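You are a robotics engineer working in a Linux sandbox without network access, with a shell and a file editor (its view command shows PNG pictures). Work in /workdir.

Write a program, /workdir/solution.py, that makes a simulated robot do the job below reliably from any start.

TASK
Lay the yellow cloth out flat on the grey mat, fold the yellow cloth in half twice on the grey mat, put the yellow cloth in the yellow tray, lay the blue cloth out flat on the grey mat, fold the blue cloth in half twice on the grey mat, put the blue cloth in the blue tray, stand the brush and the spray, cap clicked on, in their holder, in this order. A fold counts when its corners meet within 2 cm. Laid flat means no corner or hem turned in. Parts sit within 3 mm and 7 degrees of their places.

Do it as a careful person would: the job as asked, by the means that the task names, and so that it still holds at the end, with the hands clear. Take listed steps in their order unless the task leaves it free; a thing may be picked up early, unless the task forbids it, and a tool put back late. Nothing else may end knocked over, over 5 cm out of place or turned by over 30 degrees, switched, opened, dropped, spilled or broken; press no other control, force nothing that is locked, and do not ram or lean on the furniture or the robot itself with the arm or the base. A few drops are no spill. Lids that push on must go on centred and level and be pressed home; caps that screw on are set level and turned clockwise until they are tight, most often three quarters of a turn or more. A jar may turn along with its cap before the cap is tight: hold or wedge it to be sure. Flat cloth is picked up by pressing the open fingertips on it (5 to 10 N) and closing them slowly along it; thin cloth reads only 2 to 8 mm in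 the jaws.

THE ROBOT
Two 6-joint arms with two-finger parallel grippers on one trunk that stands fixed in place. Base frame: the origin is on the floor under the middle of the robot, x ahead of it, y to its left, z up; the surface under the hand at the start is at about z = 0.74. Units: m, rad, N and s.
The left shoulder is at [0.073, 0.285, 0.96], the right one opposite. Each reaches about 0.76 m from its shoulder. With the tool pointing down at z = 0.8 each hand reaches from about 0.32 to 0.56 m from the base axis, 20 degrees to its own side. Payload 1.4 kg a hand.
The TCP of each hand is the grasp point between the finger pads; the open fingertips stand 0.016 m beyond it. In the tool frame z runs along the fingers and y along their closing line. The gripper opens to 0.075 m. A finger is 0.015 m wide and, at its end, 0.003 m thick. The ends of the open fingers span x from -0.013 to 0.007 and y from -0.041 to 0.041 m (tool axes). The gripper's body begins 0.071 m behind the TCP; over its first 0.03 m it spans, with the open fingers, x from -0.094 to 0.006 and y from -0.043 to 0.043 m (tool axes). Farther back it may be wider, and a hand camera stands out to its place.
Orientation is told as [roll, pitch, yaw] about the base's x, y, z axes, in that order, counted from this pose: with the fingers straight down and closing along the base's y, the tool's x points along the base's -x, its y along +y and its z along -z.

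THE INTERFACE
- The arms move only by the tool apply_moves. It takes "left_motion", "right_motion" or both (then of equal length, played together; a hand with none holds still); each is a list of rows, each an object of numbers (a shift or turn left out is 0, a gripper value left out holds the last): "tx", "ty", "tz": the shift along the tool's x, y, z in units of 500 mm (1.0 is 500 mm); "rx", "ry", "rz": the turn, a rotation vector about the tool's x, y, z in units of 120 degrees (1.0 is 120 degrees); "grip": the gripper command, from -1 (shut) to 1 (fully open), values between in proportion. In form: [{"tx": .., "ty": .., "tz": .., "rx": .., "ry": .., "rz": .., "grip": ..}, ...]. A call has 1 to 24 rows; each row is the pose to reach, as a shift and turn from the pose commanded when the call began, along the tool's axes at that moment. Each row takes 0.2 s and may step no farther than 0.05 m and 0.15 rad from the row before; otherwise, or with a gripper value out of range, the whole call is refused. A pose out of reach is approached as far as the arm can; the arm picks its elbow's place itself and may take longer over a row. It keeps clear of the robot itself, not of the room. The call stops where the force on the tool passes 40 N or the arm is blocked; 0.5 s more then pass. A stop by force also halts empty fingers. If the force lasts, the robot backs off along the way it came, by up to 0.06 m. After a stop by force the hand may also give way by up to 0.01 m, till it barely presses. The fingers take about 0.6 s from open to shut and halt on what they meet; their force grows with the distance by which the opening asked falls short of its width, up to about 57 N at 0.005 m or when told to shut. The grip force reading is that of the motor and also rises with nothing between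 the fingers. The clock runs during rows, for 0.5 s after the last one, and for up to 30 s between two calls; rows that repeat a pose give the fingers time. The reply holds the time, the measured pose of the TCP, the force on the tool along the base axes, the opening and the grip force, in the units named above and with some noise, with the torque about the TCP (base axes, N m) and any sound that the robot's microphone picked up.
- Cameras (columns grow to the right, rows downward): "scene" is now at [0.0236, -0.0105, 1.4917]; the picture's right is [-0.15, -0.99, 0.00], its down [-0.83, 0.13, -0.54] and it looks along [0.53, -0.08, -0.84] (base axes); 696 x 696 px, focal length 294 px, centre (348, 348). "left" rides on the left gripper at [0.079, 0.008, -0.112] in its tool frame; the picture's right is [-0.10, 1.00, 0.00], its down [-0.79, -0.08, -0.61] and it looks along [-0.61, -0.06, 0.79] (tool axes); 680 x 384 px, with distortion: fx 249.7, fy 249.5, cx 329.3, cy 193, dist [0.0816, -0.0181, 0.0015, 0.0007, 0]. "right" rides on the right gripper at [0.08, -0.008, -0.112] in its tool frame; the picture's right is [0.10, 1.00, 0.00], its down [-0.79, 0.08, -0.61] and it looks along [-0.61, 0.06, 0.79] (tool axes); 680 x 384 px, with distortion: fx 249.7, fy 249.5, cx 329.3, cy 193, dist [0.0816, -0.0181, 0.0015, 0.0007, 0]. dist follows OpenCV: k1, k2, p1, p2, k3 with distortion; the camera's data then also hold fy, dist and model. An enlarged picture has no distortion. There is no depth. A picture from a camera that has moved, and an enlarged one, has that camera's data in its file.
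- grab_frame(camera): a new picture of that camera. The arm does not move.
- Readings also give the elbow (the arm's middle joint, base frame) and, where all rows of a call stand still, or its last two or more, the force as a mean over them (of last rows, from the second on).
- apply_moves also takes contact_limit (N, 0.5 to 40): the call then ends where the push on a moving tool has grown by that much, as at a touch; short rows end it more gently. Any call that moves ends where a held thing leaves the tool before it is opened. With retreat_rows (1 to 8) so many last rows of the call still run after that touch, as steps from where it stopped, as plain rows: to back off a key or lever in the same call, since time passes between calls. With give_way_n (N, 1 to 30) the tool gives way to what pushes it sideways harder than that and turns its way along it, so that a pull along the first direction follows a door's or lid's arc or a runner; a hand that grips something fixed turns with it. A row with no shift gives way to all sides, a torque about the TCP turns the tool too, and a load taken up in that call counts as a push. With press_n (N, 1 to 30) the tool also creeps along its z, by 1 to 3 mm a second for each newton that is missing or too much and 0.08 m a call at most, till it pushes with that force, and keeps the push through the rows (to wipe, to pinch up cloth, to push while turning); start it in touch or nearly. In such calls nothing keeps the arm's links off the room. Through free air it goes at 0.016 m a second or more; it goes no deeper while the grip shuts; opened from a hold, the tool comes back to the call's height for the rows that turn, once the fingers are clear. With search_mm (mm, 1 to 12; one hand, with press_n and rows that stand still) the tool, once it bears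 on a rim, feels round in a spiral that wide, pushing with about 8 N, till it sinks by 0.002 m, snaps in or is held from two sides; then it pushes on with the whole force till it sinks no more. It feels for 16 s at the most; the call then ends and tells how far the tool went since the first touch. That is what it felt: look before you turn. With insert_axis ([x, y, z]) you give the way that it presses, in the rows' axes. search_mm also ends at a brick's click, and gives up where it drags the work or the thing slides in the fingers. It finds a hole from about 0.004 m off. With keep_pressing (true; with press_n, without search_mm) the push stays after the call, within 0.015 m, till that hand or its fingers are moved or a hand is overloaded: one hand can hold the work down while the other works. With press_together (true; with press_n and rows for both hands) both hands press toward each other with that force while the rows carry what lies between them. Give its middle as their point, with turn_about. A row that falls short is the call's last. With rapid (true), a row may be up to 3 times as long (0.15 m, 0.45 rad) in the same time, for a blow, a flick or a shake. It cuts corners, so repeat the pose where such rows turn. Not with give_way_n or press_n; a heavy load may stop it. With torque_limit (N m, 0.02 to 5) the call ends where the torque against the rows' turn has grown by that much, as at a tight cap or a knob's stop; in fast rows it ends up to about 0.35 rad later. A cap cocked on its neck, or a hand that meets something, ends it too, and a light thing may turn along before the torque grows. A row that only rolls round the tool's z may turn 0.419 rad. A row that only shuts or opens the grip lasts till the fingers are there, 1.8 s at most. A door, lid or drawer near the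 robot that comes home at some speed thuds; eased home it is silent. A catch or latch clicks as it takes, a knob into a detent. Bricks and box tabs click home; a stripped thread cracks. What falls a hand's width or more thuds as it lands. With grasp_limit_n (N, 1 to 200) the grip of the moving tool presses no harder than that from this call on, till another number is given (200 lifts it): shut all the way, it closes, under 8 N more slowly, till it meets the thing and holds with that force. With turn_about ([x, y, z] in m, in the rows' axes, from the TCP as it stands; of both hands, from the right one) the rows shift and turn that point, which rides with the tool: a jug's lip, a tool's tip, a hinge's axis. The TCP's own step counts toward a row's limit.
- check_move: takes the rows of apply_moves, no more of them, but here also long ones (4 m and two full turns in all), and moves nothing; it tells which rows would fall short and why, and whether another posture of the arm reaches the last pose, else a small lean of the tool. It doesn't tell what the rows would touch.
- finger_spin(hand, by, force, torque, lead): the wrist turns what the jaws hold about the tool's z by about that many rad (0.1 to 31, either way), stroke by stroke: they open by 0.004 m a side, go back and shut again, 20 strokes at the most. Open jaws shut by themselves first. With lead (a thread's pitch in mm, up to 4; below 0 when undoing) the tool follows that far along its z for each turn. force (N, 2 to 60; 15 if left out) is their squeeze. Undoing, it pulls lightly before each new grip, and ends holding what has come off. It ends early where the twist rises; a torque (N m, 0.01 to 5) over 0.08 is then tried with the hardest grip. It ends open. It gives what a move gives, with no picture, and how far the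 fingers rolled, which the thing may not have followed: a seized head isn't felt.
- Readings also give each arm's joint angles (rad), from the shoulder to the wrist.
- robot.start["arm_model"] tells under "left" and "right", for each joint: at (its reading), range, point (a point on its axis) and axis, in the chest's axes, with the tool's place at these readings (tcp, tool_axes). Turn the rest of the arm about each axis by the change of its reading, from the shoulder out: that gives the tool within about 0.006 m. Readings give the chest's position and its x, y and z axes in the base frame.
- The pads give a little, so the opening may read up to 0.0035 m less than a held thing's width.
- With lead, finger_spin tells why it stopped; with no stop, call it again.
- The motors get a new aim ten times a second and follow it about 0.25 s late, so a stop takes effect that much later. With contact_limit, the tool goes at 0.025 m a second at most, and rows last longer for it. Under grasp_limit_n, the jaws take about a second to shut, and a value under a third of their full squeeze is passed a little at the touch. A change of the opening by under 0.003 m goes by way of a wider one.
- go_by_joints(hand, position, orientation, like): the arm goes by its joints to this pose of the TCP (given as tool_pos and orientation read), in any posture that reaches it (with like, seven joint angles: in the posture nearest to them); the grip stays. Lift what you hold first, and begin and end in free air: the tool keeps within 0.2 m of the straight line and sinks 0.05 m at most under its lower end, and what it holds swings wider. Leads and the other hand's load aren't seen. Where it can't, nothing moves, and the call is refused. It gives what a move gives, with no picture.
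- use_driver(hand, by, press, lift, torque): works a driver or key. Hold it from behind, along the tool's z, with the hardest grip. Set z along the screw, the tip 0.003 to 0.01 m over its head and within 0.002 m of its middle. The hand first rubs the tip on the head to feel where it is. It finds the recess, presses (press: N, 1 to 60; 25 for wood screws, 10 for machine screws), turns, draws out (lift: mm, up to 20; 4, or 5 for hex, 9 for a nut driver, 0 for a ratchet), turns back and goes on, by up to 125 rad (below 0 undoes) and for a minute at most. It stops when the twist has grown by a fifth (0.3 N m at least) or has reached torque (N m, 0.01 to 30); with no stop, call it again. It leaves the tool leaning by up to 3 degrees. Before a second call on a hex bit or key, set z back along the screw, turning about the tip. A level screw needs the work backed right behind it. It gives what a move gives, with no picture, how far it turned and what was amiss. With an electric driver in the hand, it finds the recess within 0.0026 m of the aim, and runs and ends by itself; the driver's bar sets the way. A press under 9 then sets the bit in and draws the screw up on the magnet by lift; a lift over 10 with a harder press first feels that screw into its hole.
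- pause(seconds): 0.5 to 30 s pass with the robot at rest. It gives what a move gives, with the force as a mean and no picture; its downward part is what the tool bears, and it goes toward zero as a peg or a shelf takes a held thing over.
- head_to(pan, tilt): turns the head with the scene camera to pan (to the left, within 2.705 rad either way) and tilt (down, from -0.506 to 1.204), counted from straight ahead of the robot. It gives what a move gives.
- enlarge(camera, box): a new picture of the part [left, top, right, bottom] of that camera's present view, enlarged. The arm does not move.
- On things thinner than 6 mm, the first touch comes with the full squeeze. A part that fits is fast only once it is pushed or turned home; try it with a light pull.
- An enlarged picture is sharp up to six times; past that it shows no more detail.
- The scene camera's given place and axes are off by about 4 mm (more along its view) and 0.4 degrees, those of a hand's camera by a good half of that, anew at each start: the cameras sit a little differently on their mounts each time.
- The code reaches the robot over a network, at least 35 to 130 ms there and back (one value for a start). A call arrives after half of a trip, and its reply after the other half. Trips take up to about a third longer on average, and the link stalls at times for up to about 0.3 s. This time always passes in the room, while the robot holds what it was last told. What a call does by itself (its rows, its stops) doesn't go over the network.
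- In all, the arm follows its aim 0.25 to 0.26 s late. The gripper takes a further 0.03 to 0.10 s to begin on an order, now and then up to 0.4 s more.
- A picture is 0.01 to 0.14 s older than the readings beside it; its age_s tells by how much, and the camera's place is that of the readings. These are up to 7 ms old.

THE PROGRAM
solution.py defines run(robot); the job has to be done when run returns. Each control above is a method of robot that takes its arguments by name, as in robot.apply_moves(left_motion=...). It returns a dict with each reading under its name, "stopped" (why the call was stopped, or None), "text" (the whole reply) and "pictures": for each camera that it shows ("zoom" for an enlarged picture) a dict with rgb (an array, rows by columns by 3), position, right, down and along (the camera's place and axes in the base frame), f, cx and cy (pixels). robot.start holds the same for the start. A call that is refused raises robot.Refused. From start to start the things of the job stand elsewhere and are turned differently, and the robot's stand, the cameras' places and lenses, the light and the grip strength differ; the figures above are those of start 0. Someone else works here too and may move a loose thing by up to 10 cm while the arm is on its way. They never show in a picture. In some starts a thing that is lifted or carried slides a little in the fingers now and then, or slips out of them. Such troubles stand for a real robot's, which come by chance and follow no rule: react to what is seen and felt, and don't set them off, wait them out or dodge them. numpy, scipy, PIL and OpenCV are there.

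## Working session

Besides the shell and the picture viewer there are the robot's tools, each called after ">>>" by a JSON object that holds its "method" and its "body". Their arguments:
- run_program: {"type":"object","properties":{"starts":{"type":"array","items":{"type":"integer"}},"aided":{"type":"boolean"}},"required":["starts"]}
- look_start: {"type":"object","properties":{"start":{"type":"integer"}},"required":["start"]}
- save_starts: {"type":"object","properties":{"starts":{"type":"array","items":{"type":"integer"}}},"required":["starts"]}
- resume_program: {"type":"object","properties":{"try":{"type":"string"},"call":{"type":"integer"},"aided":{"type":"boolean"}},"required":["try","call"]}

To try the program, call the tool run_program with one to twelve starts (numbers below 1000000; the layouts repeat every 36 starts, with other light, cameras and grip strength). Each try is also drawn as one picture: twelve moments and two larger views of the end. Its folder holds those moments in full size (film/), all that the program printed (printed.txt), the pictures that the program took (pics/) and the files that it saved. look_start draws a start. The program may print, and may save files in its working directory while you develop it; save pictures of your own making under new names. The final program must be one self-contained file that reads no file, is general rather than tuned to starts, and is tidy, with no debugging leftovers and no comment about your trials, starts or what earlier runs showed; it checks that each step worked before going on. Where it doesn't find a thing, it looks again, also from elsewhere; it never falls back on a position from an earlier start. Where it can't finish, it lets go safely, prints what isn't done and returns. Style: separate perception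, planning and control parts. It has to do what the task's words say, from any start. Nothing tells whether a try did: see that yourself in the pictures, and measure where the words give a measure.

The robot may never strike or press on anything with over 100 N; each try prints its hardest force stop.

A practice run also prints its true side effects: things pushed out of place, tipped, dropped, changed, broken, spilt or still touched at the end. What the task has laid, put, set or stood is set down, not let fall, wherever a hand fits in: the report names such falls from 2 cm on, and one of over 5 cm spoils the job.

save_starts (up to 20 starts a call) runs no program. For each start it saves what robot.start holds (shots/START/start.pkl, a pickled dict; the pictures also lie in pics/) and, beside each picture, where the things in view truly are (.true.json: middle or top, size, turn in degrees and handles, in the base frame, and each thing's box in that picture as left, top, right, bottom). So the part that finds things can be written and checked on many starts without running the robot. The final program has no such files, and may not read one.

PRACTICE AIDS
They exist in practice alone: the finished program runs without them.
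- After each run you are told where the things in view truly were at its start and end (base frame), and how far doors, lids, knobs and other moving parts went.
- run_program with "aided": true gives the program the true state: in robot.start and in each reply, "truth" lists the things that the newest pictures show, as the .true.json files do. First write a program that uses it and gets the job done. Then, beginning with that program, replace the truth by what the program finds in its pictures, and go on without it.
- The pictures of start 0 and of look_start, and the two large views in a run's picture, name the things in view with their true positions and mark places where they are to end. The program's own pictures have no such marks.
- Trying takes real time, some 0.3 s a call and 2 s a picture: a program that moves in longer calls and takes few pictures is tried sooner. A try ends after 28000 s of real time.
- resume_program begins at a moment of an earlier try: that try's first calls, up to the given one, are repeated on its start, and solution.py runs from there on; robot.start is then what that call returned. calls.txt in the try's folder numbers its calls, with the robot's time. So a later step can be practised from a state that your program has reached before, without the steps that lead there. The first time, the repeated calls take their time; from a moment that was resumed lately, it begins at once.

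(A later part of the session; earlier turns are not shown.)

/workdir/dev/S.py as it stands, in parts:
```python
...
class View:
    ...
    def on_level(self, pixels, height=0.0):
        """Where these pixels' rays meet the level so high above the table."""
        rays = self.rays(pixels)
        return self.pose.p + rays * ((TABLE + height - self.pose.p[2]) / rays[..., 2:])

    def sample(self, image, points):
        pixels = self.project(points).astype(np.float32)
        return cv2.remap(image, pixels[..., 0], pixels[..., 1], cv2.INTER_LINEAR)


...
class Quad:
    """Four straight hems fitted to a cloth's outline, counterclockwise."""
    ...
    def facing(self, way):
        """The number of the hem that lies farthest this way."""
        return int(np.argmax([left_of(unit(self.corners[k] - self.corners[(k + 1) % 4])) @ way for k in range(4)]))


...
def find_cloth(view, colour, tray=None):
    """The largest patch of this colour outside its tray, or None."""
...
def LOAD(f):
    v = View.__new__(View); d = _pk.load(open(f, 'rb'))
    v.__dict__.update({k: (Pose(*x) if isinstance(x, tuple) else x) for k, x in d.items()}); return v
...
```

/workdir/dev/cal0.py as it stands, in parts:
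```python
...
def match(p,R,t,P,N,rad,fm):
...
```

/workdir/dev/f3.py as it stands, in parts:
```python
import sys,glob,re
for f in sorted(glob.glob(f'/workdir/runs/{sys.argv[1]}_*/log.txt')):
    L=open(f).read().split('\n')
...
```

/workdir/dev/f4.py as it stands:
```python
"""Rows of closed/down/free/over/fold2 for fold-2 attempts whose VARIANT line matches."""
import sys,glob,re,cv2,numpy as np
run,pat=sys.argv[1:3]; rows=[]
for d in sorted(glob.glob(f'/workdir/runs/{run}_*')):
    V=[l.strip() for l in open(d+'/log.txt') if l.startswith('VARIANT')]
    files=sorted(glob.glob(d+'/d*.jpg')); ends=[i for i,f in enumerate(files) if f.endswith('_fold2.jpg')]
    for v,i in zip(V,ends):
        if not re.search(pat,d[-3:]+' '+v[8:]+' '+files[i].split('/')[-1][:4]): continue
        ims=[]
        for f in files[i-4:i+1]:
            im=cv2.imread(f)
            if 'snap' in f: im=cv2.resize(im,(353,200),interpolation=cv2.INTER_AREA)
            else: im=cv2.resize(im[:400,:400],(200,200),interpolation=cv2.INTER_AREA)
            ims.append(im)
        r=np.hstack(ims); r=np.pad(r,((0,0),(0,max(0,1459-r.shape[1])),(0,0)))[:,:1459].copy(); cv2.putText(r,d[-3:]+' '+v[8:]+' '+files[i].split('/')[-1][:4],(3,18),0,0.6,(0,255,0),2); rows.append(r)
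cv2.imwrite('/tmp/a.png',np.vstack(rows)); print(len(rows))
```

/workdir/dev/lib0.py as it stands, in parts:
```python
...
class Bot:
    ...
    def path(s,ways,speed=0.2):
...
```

View /tmp/a.png

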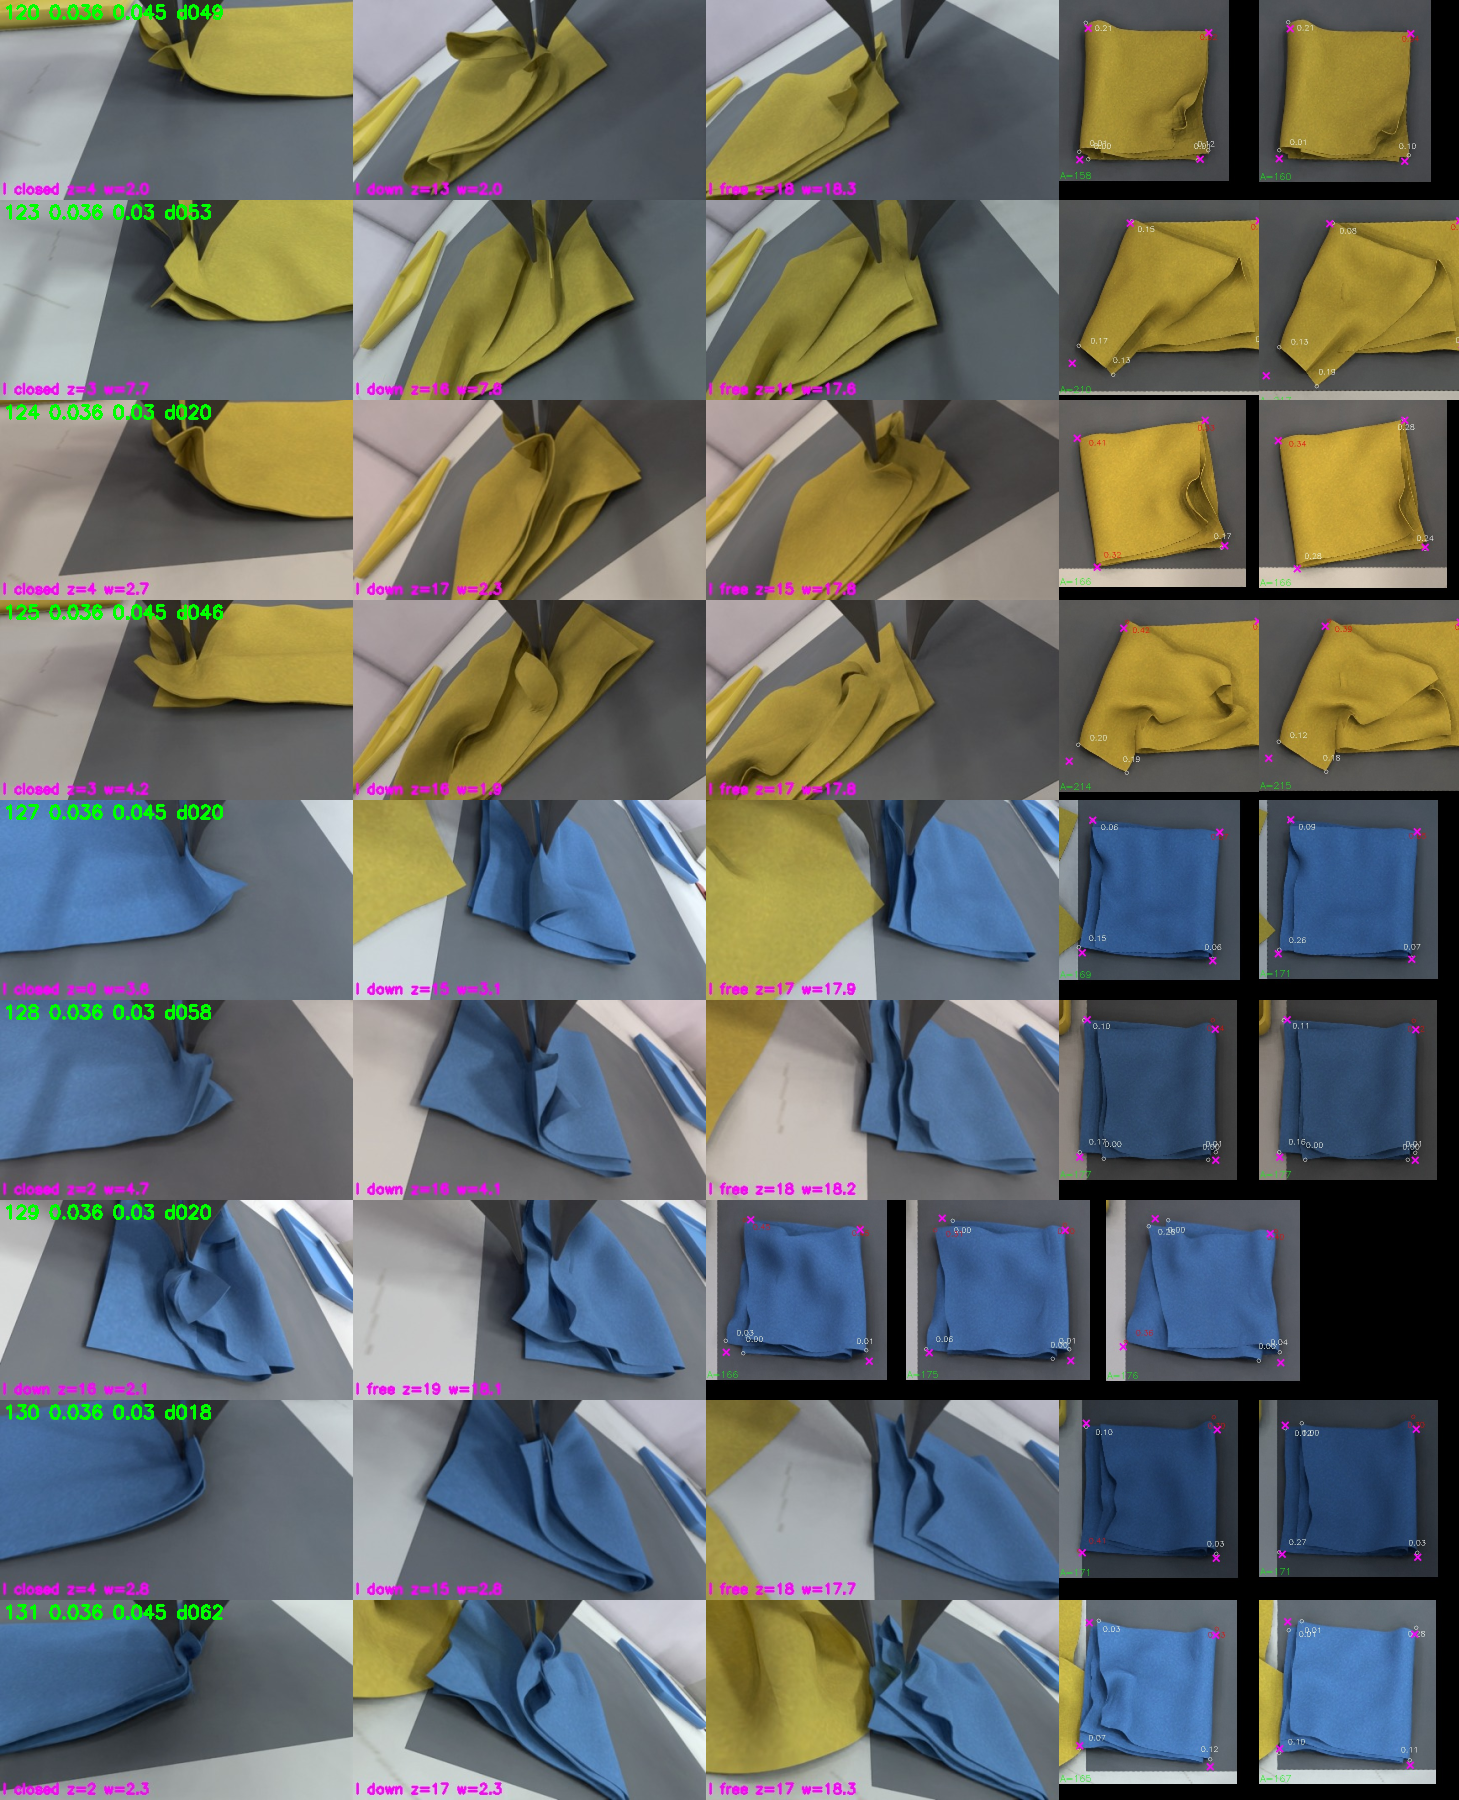

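```bash
cd /workdir && sed -i "s/if f.endswith('_fold2.jpg')\]/if f.endswith('_fold2.jpg') and files[i-1].endswith('_over.jpg')]/" dev/f4.py && python3 dev/f4.py 071 ' 0.042 '
```

```text
10
```

View /tmp/a.png

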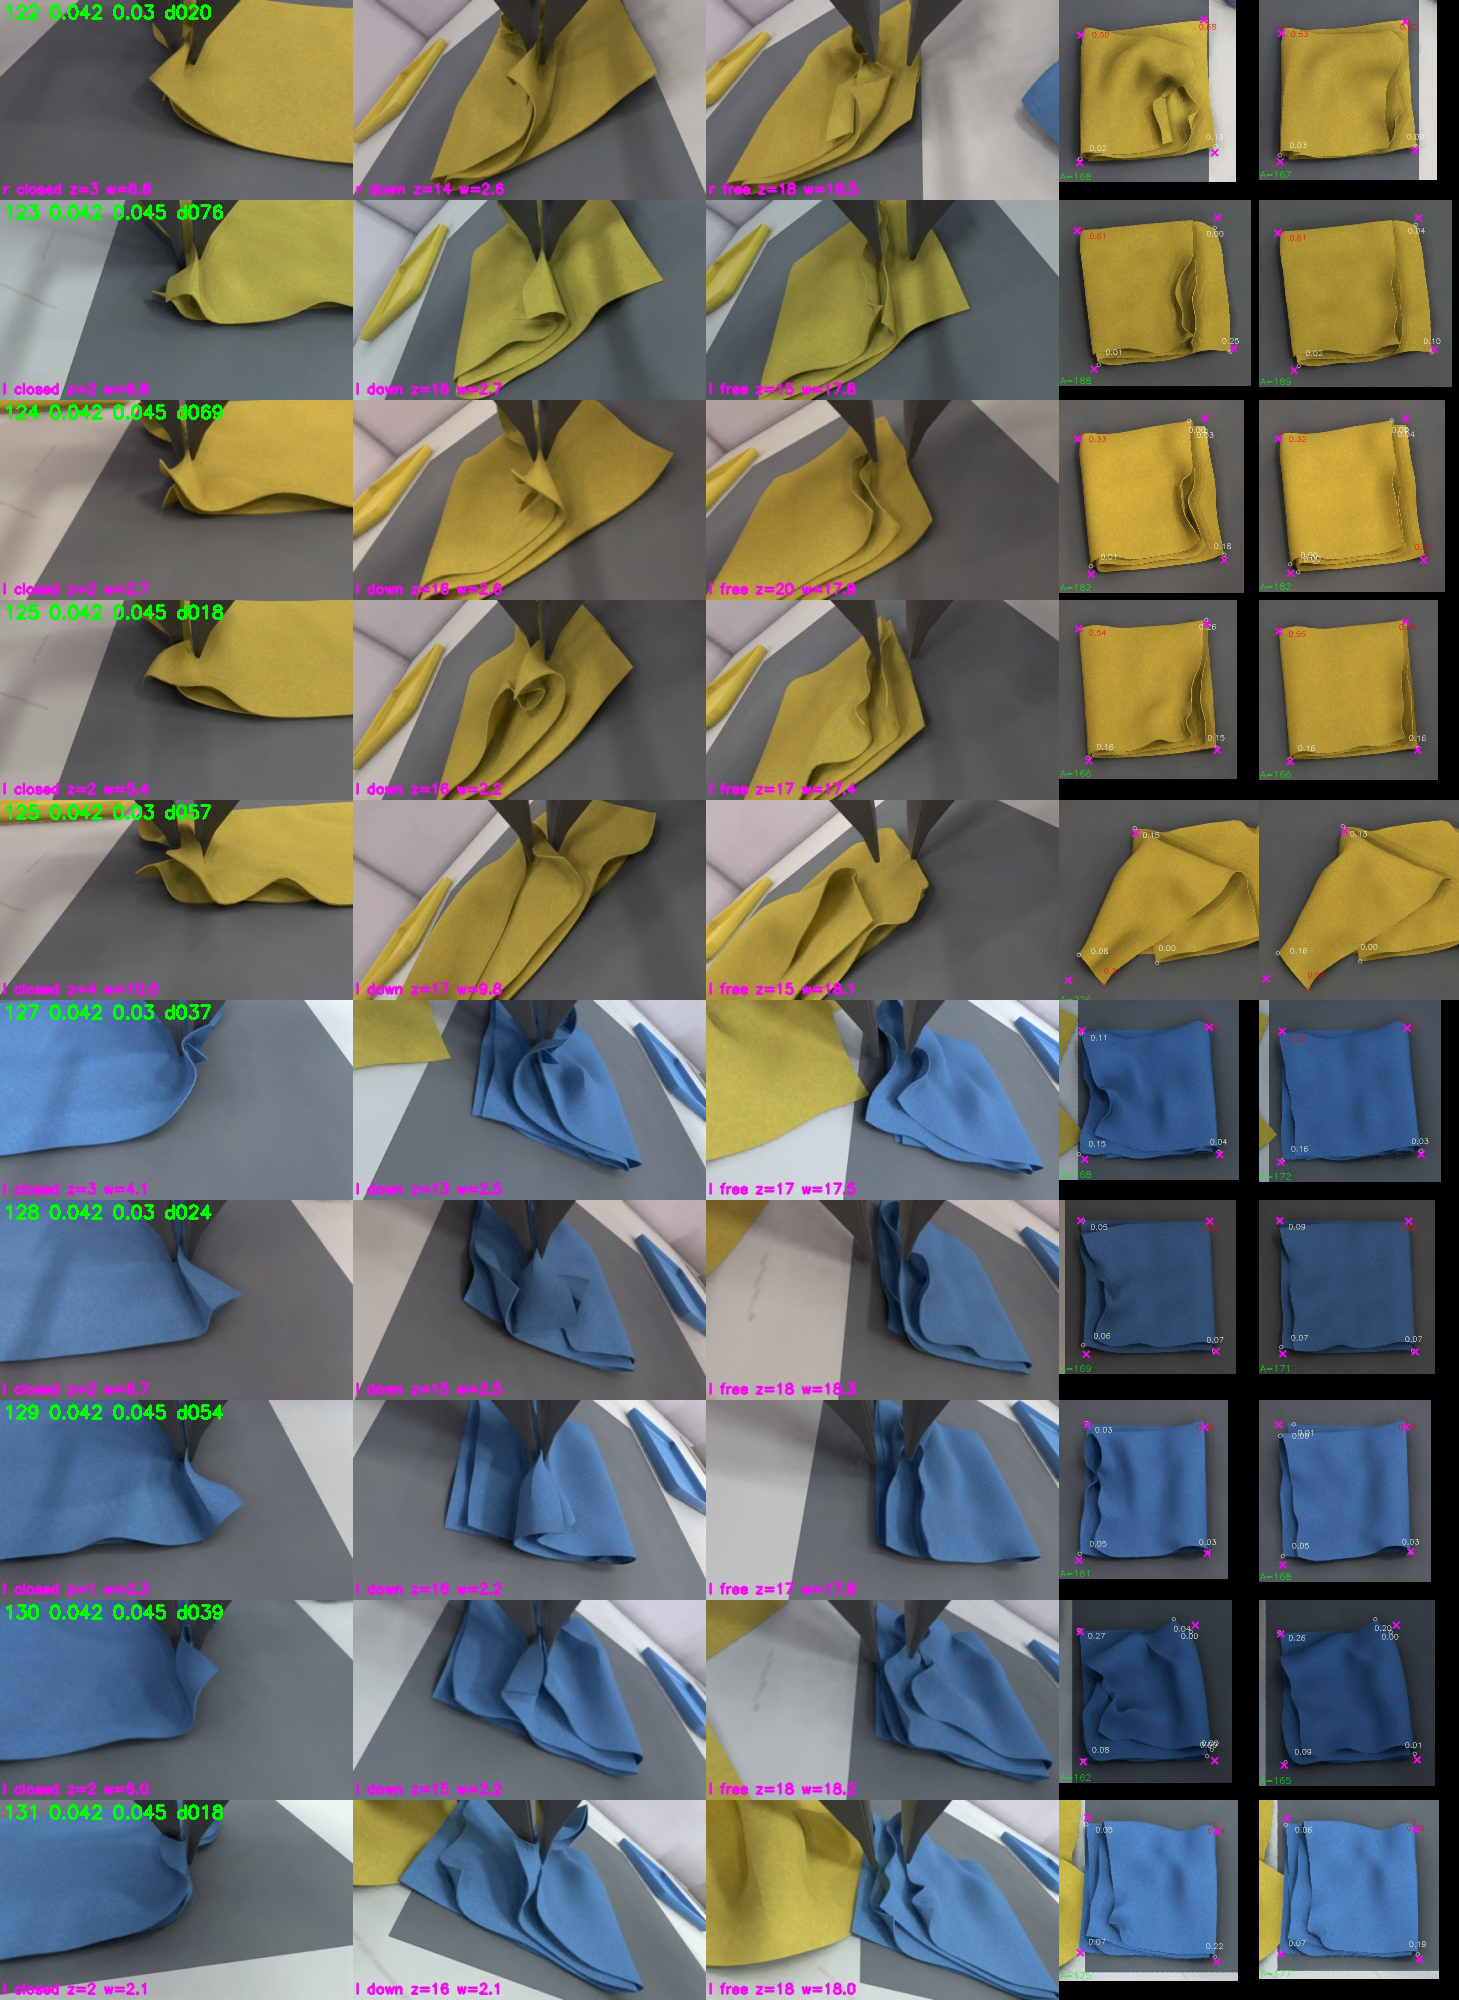

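```bash
cd /workdir && cat > dev/q1.py <<'EOF'
"""Rectified quartered cloths: closed corner at the top left, open corner at the bottom right."""
import sys,glob,re,cv2,numpy as np
sys.path.insert(0,'/workdir/dev'); import S
def samples(runs):
    for run in runs:
      for d in sorted(glob.glob(f'/workdir/runs/{run}_*')):
        prev=''
        for l in open(d+'/log.txt'):
            if l.startswith('VARIANT'): var=l.split()[1:]
            if l.startswith(' fold2'): prev='f'
            m=re.match(r'SEEN (\w+) fold2 d(\d+)',l)
            if m and prev=='f':
                prev=''; v=S.LOAD(f'{d}/d{int(m.group(2))-1:03d}_fold2.pk'); cl=S.find_cloth(v,m.group(1)); q=S.Quad(cl)
                spine=np.array([1.,0]); crease=np.array([0,1. if m.group(1)=='yellow' else -1.])
                if q.lengths.max()<0.155 and q.lengths.min()>0.1: yield f'{run}_{d[-3:]} d{m.group(2)}',cl,q,spine,crease
def rect(cl,q,spine,crease,step=0.0004,n=400):
    k=int(np.argmin(q.corners@(spine+crease))); o=q.corners[k]
    g=(np.arange(n)[::-1]*step-0.012)
    P=o+g[:,None,None]*spine+g[None,:,None]*crease
    return cl.view.sample(cl.view.rgb,np.dstack([P,np.full((n,n),S.TABLE+0.002)]))
if __name__=='__main__':
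    ims=[]
    for name,cl,q,s,c in samples(sys.argv[1].split(',')):
        im=rect(cl,q,s,c).astype(np.float32); im=np.clip(im*190/np.median(im[120:280,120:280].max(-1)),0,255).astype(np.uint8)
        L=(q.lengths[[q.facing(-s),q.facing(-c),q.facing(s),q.facing(c)]]*1e3).round().astype(int)
        cv2.ellipse(im,(369,369),(50,50),0,180,270,(255,0,255),1)
        cv2.putText(im,f'{name} {L}',(3,16),0,0.55,(255,0,255),2); ims.append(im)
    a,b=map(int,sys.argv[2:4]); print(len(ims)); ims=ims[a:b]; ims+=[ims[0]*0]*(-len(ims)%4)
    cv2.imwrite('/tmp/a.png',np.vstack([np.hstack(ims[k:k+4]) for k in range(0,len(ims),4)])[...,::-1])
EOF
python3 dev/q1.py 071 0 16
```

```text
22
```

View /tmp/a.png

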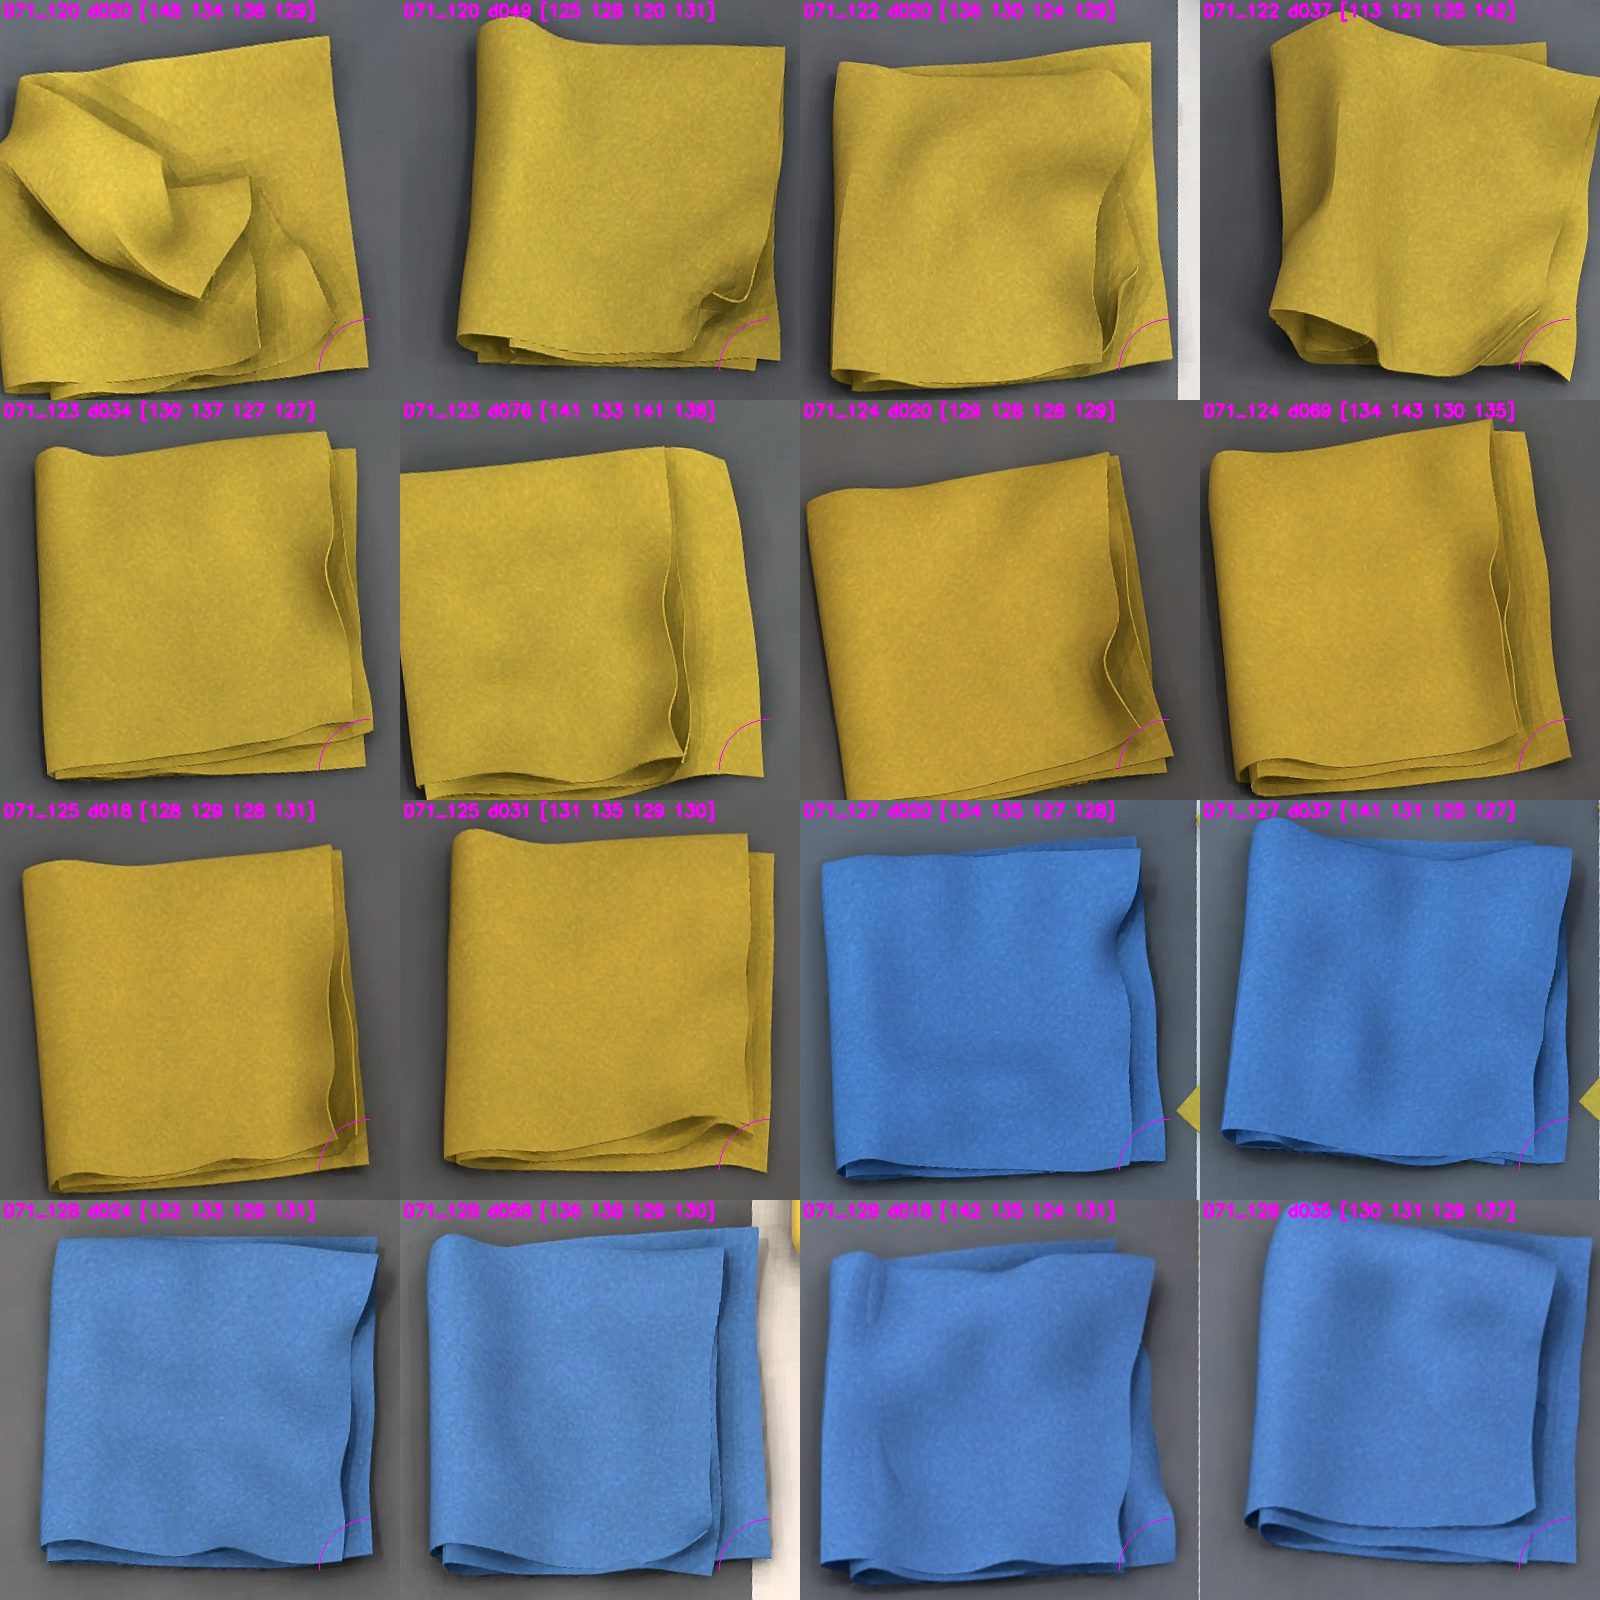

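```bash
cd /workdir && cat > dev/q2.py <<'EOF'
"""Each stow: fold2 view, stowed view, corner photos."""
import sys,glob,re,cv2,numpy as np
sys.path.insert(0,'/workdir/dev'); import S
rows=[]
for d in sorted(glob.glob(f'/workdir/runs/{sys.argv[1]}_*')):
    files=sorted(glob.glob(d+'/d*.pk'))
    for i,f in enumerate(files):
        if f.endswith('_stowed.pk'):
            b=[g for g in files[:i] if g.endswith('fold2.pk')][-1]; ims=[]
            col=re.search(r'SEEN (\w+) stowed d%03d'%(int(f.split('/')[-1][1:4])+1),open(d+'/log.txt').read()).group(1)
            for g,h in ((b,0.004),(f,0.008)):
                v=S.LOAD(g); mid=v.on_level(np.array(v.rgb.shape[1::-1])/2)[:2]; t=np.arange(400)[::-1]*0.0005-0.1
                P=np.dstack([mid[0]+t[:,None]+0*t,mid[1]+t+0*t[:,None],np.full((400,400),S.TABLE+h)])
                im=v.sample(v.rgb,P).astype(np.float32); im=np.clip(im*190/np.median(im[150:250,150:250].max(-1)),0,255).astype(np.uint8)
                cv2.putText(im,d[-3:]+' '+g.split('/')[-1][:-3],(3,16),0,0.55,(255,0,255),2); ims.append(im)
            rows.append(np.hstack(ims))
a,b=map(int,sys.argv[2:4]); print(len(rows)); rows=rows[a:b]; rows+=[rows[0]*0]*(len(rows)%2)
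cv2.imwrite('/tmp/a.png',np.vstack([np.hstack(rows[k:k+2]) for k in range(0,len(rows),2)])[...,::-1])
EOF
python3 dev/q2.py 068 0 10
```

```text
10
```

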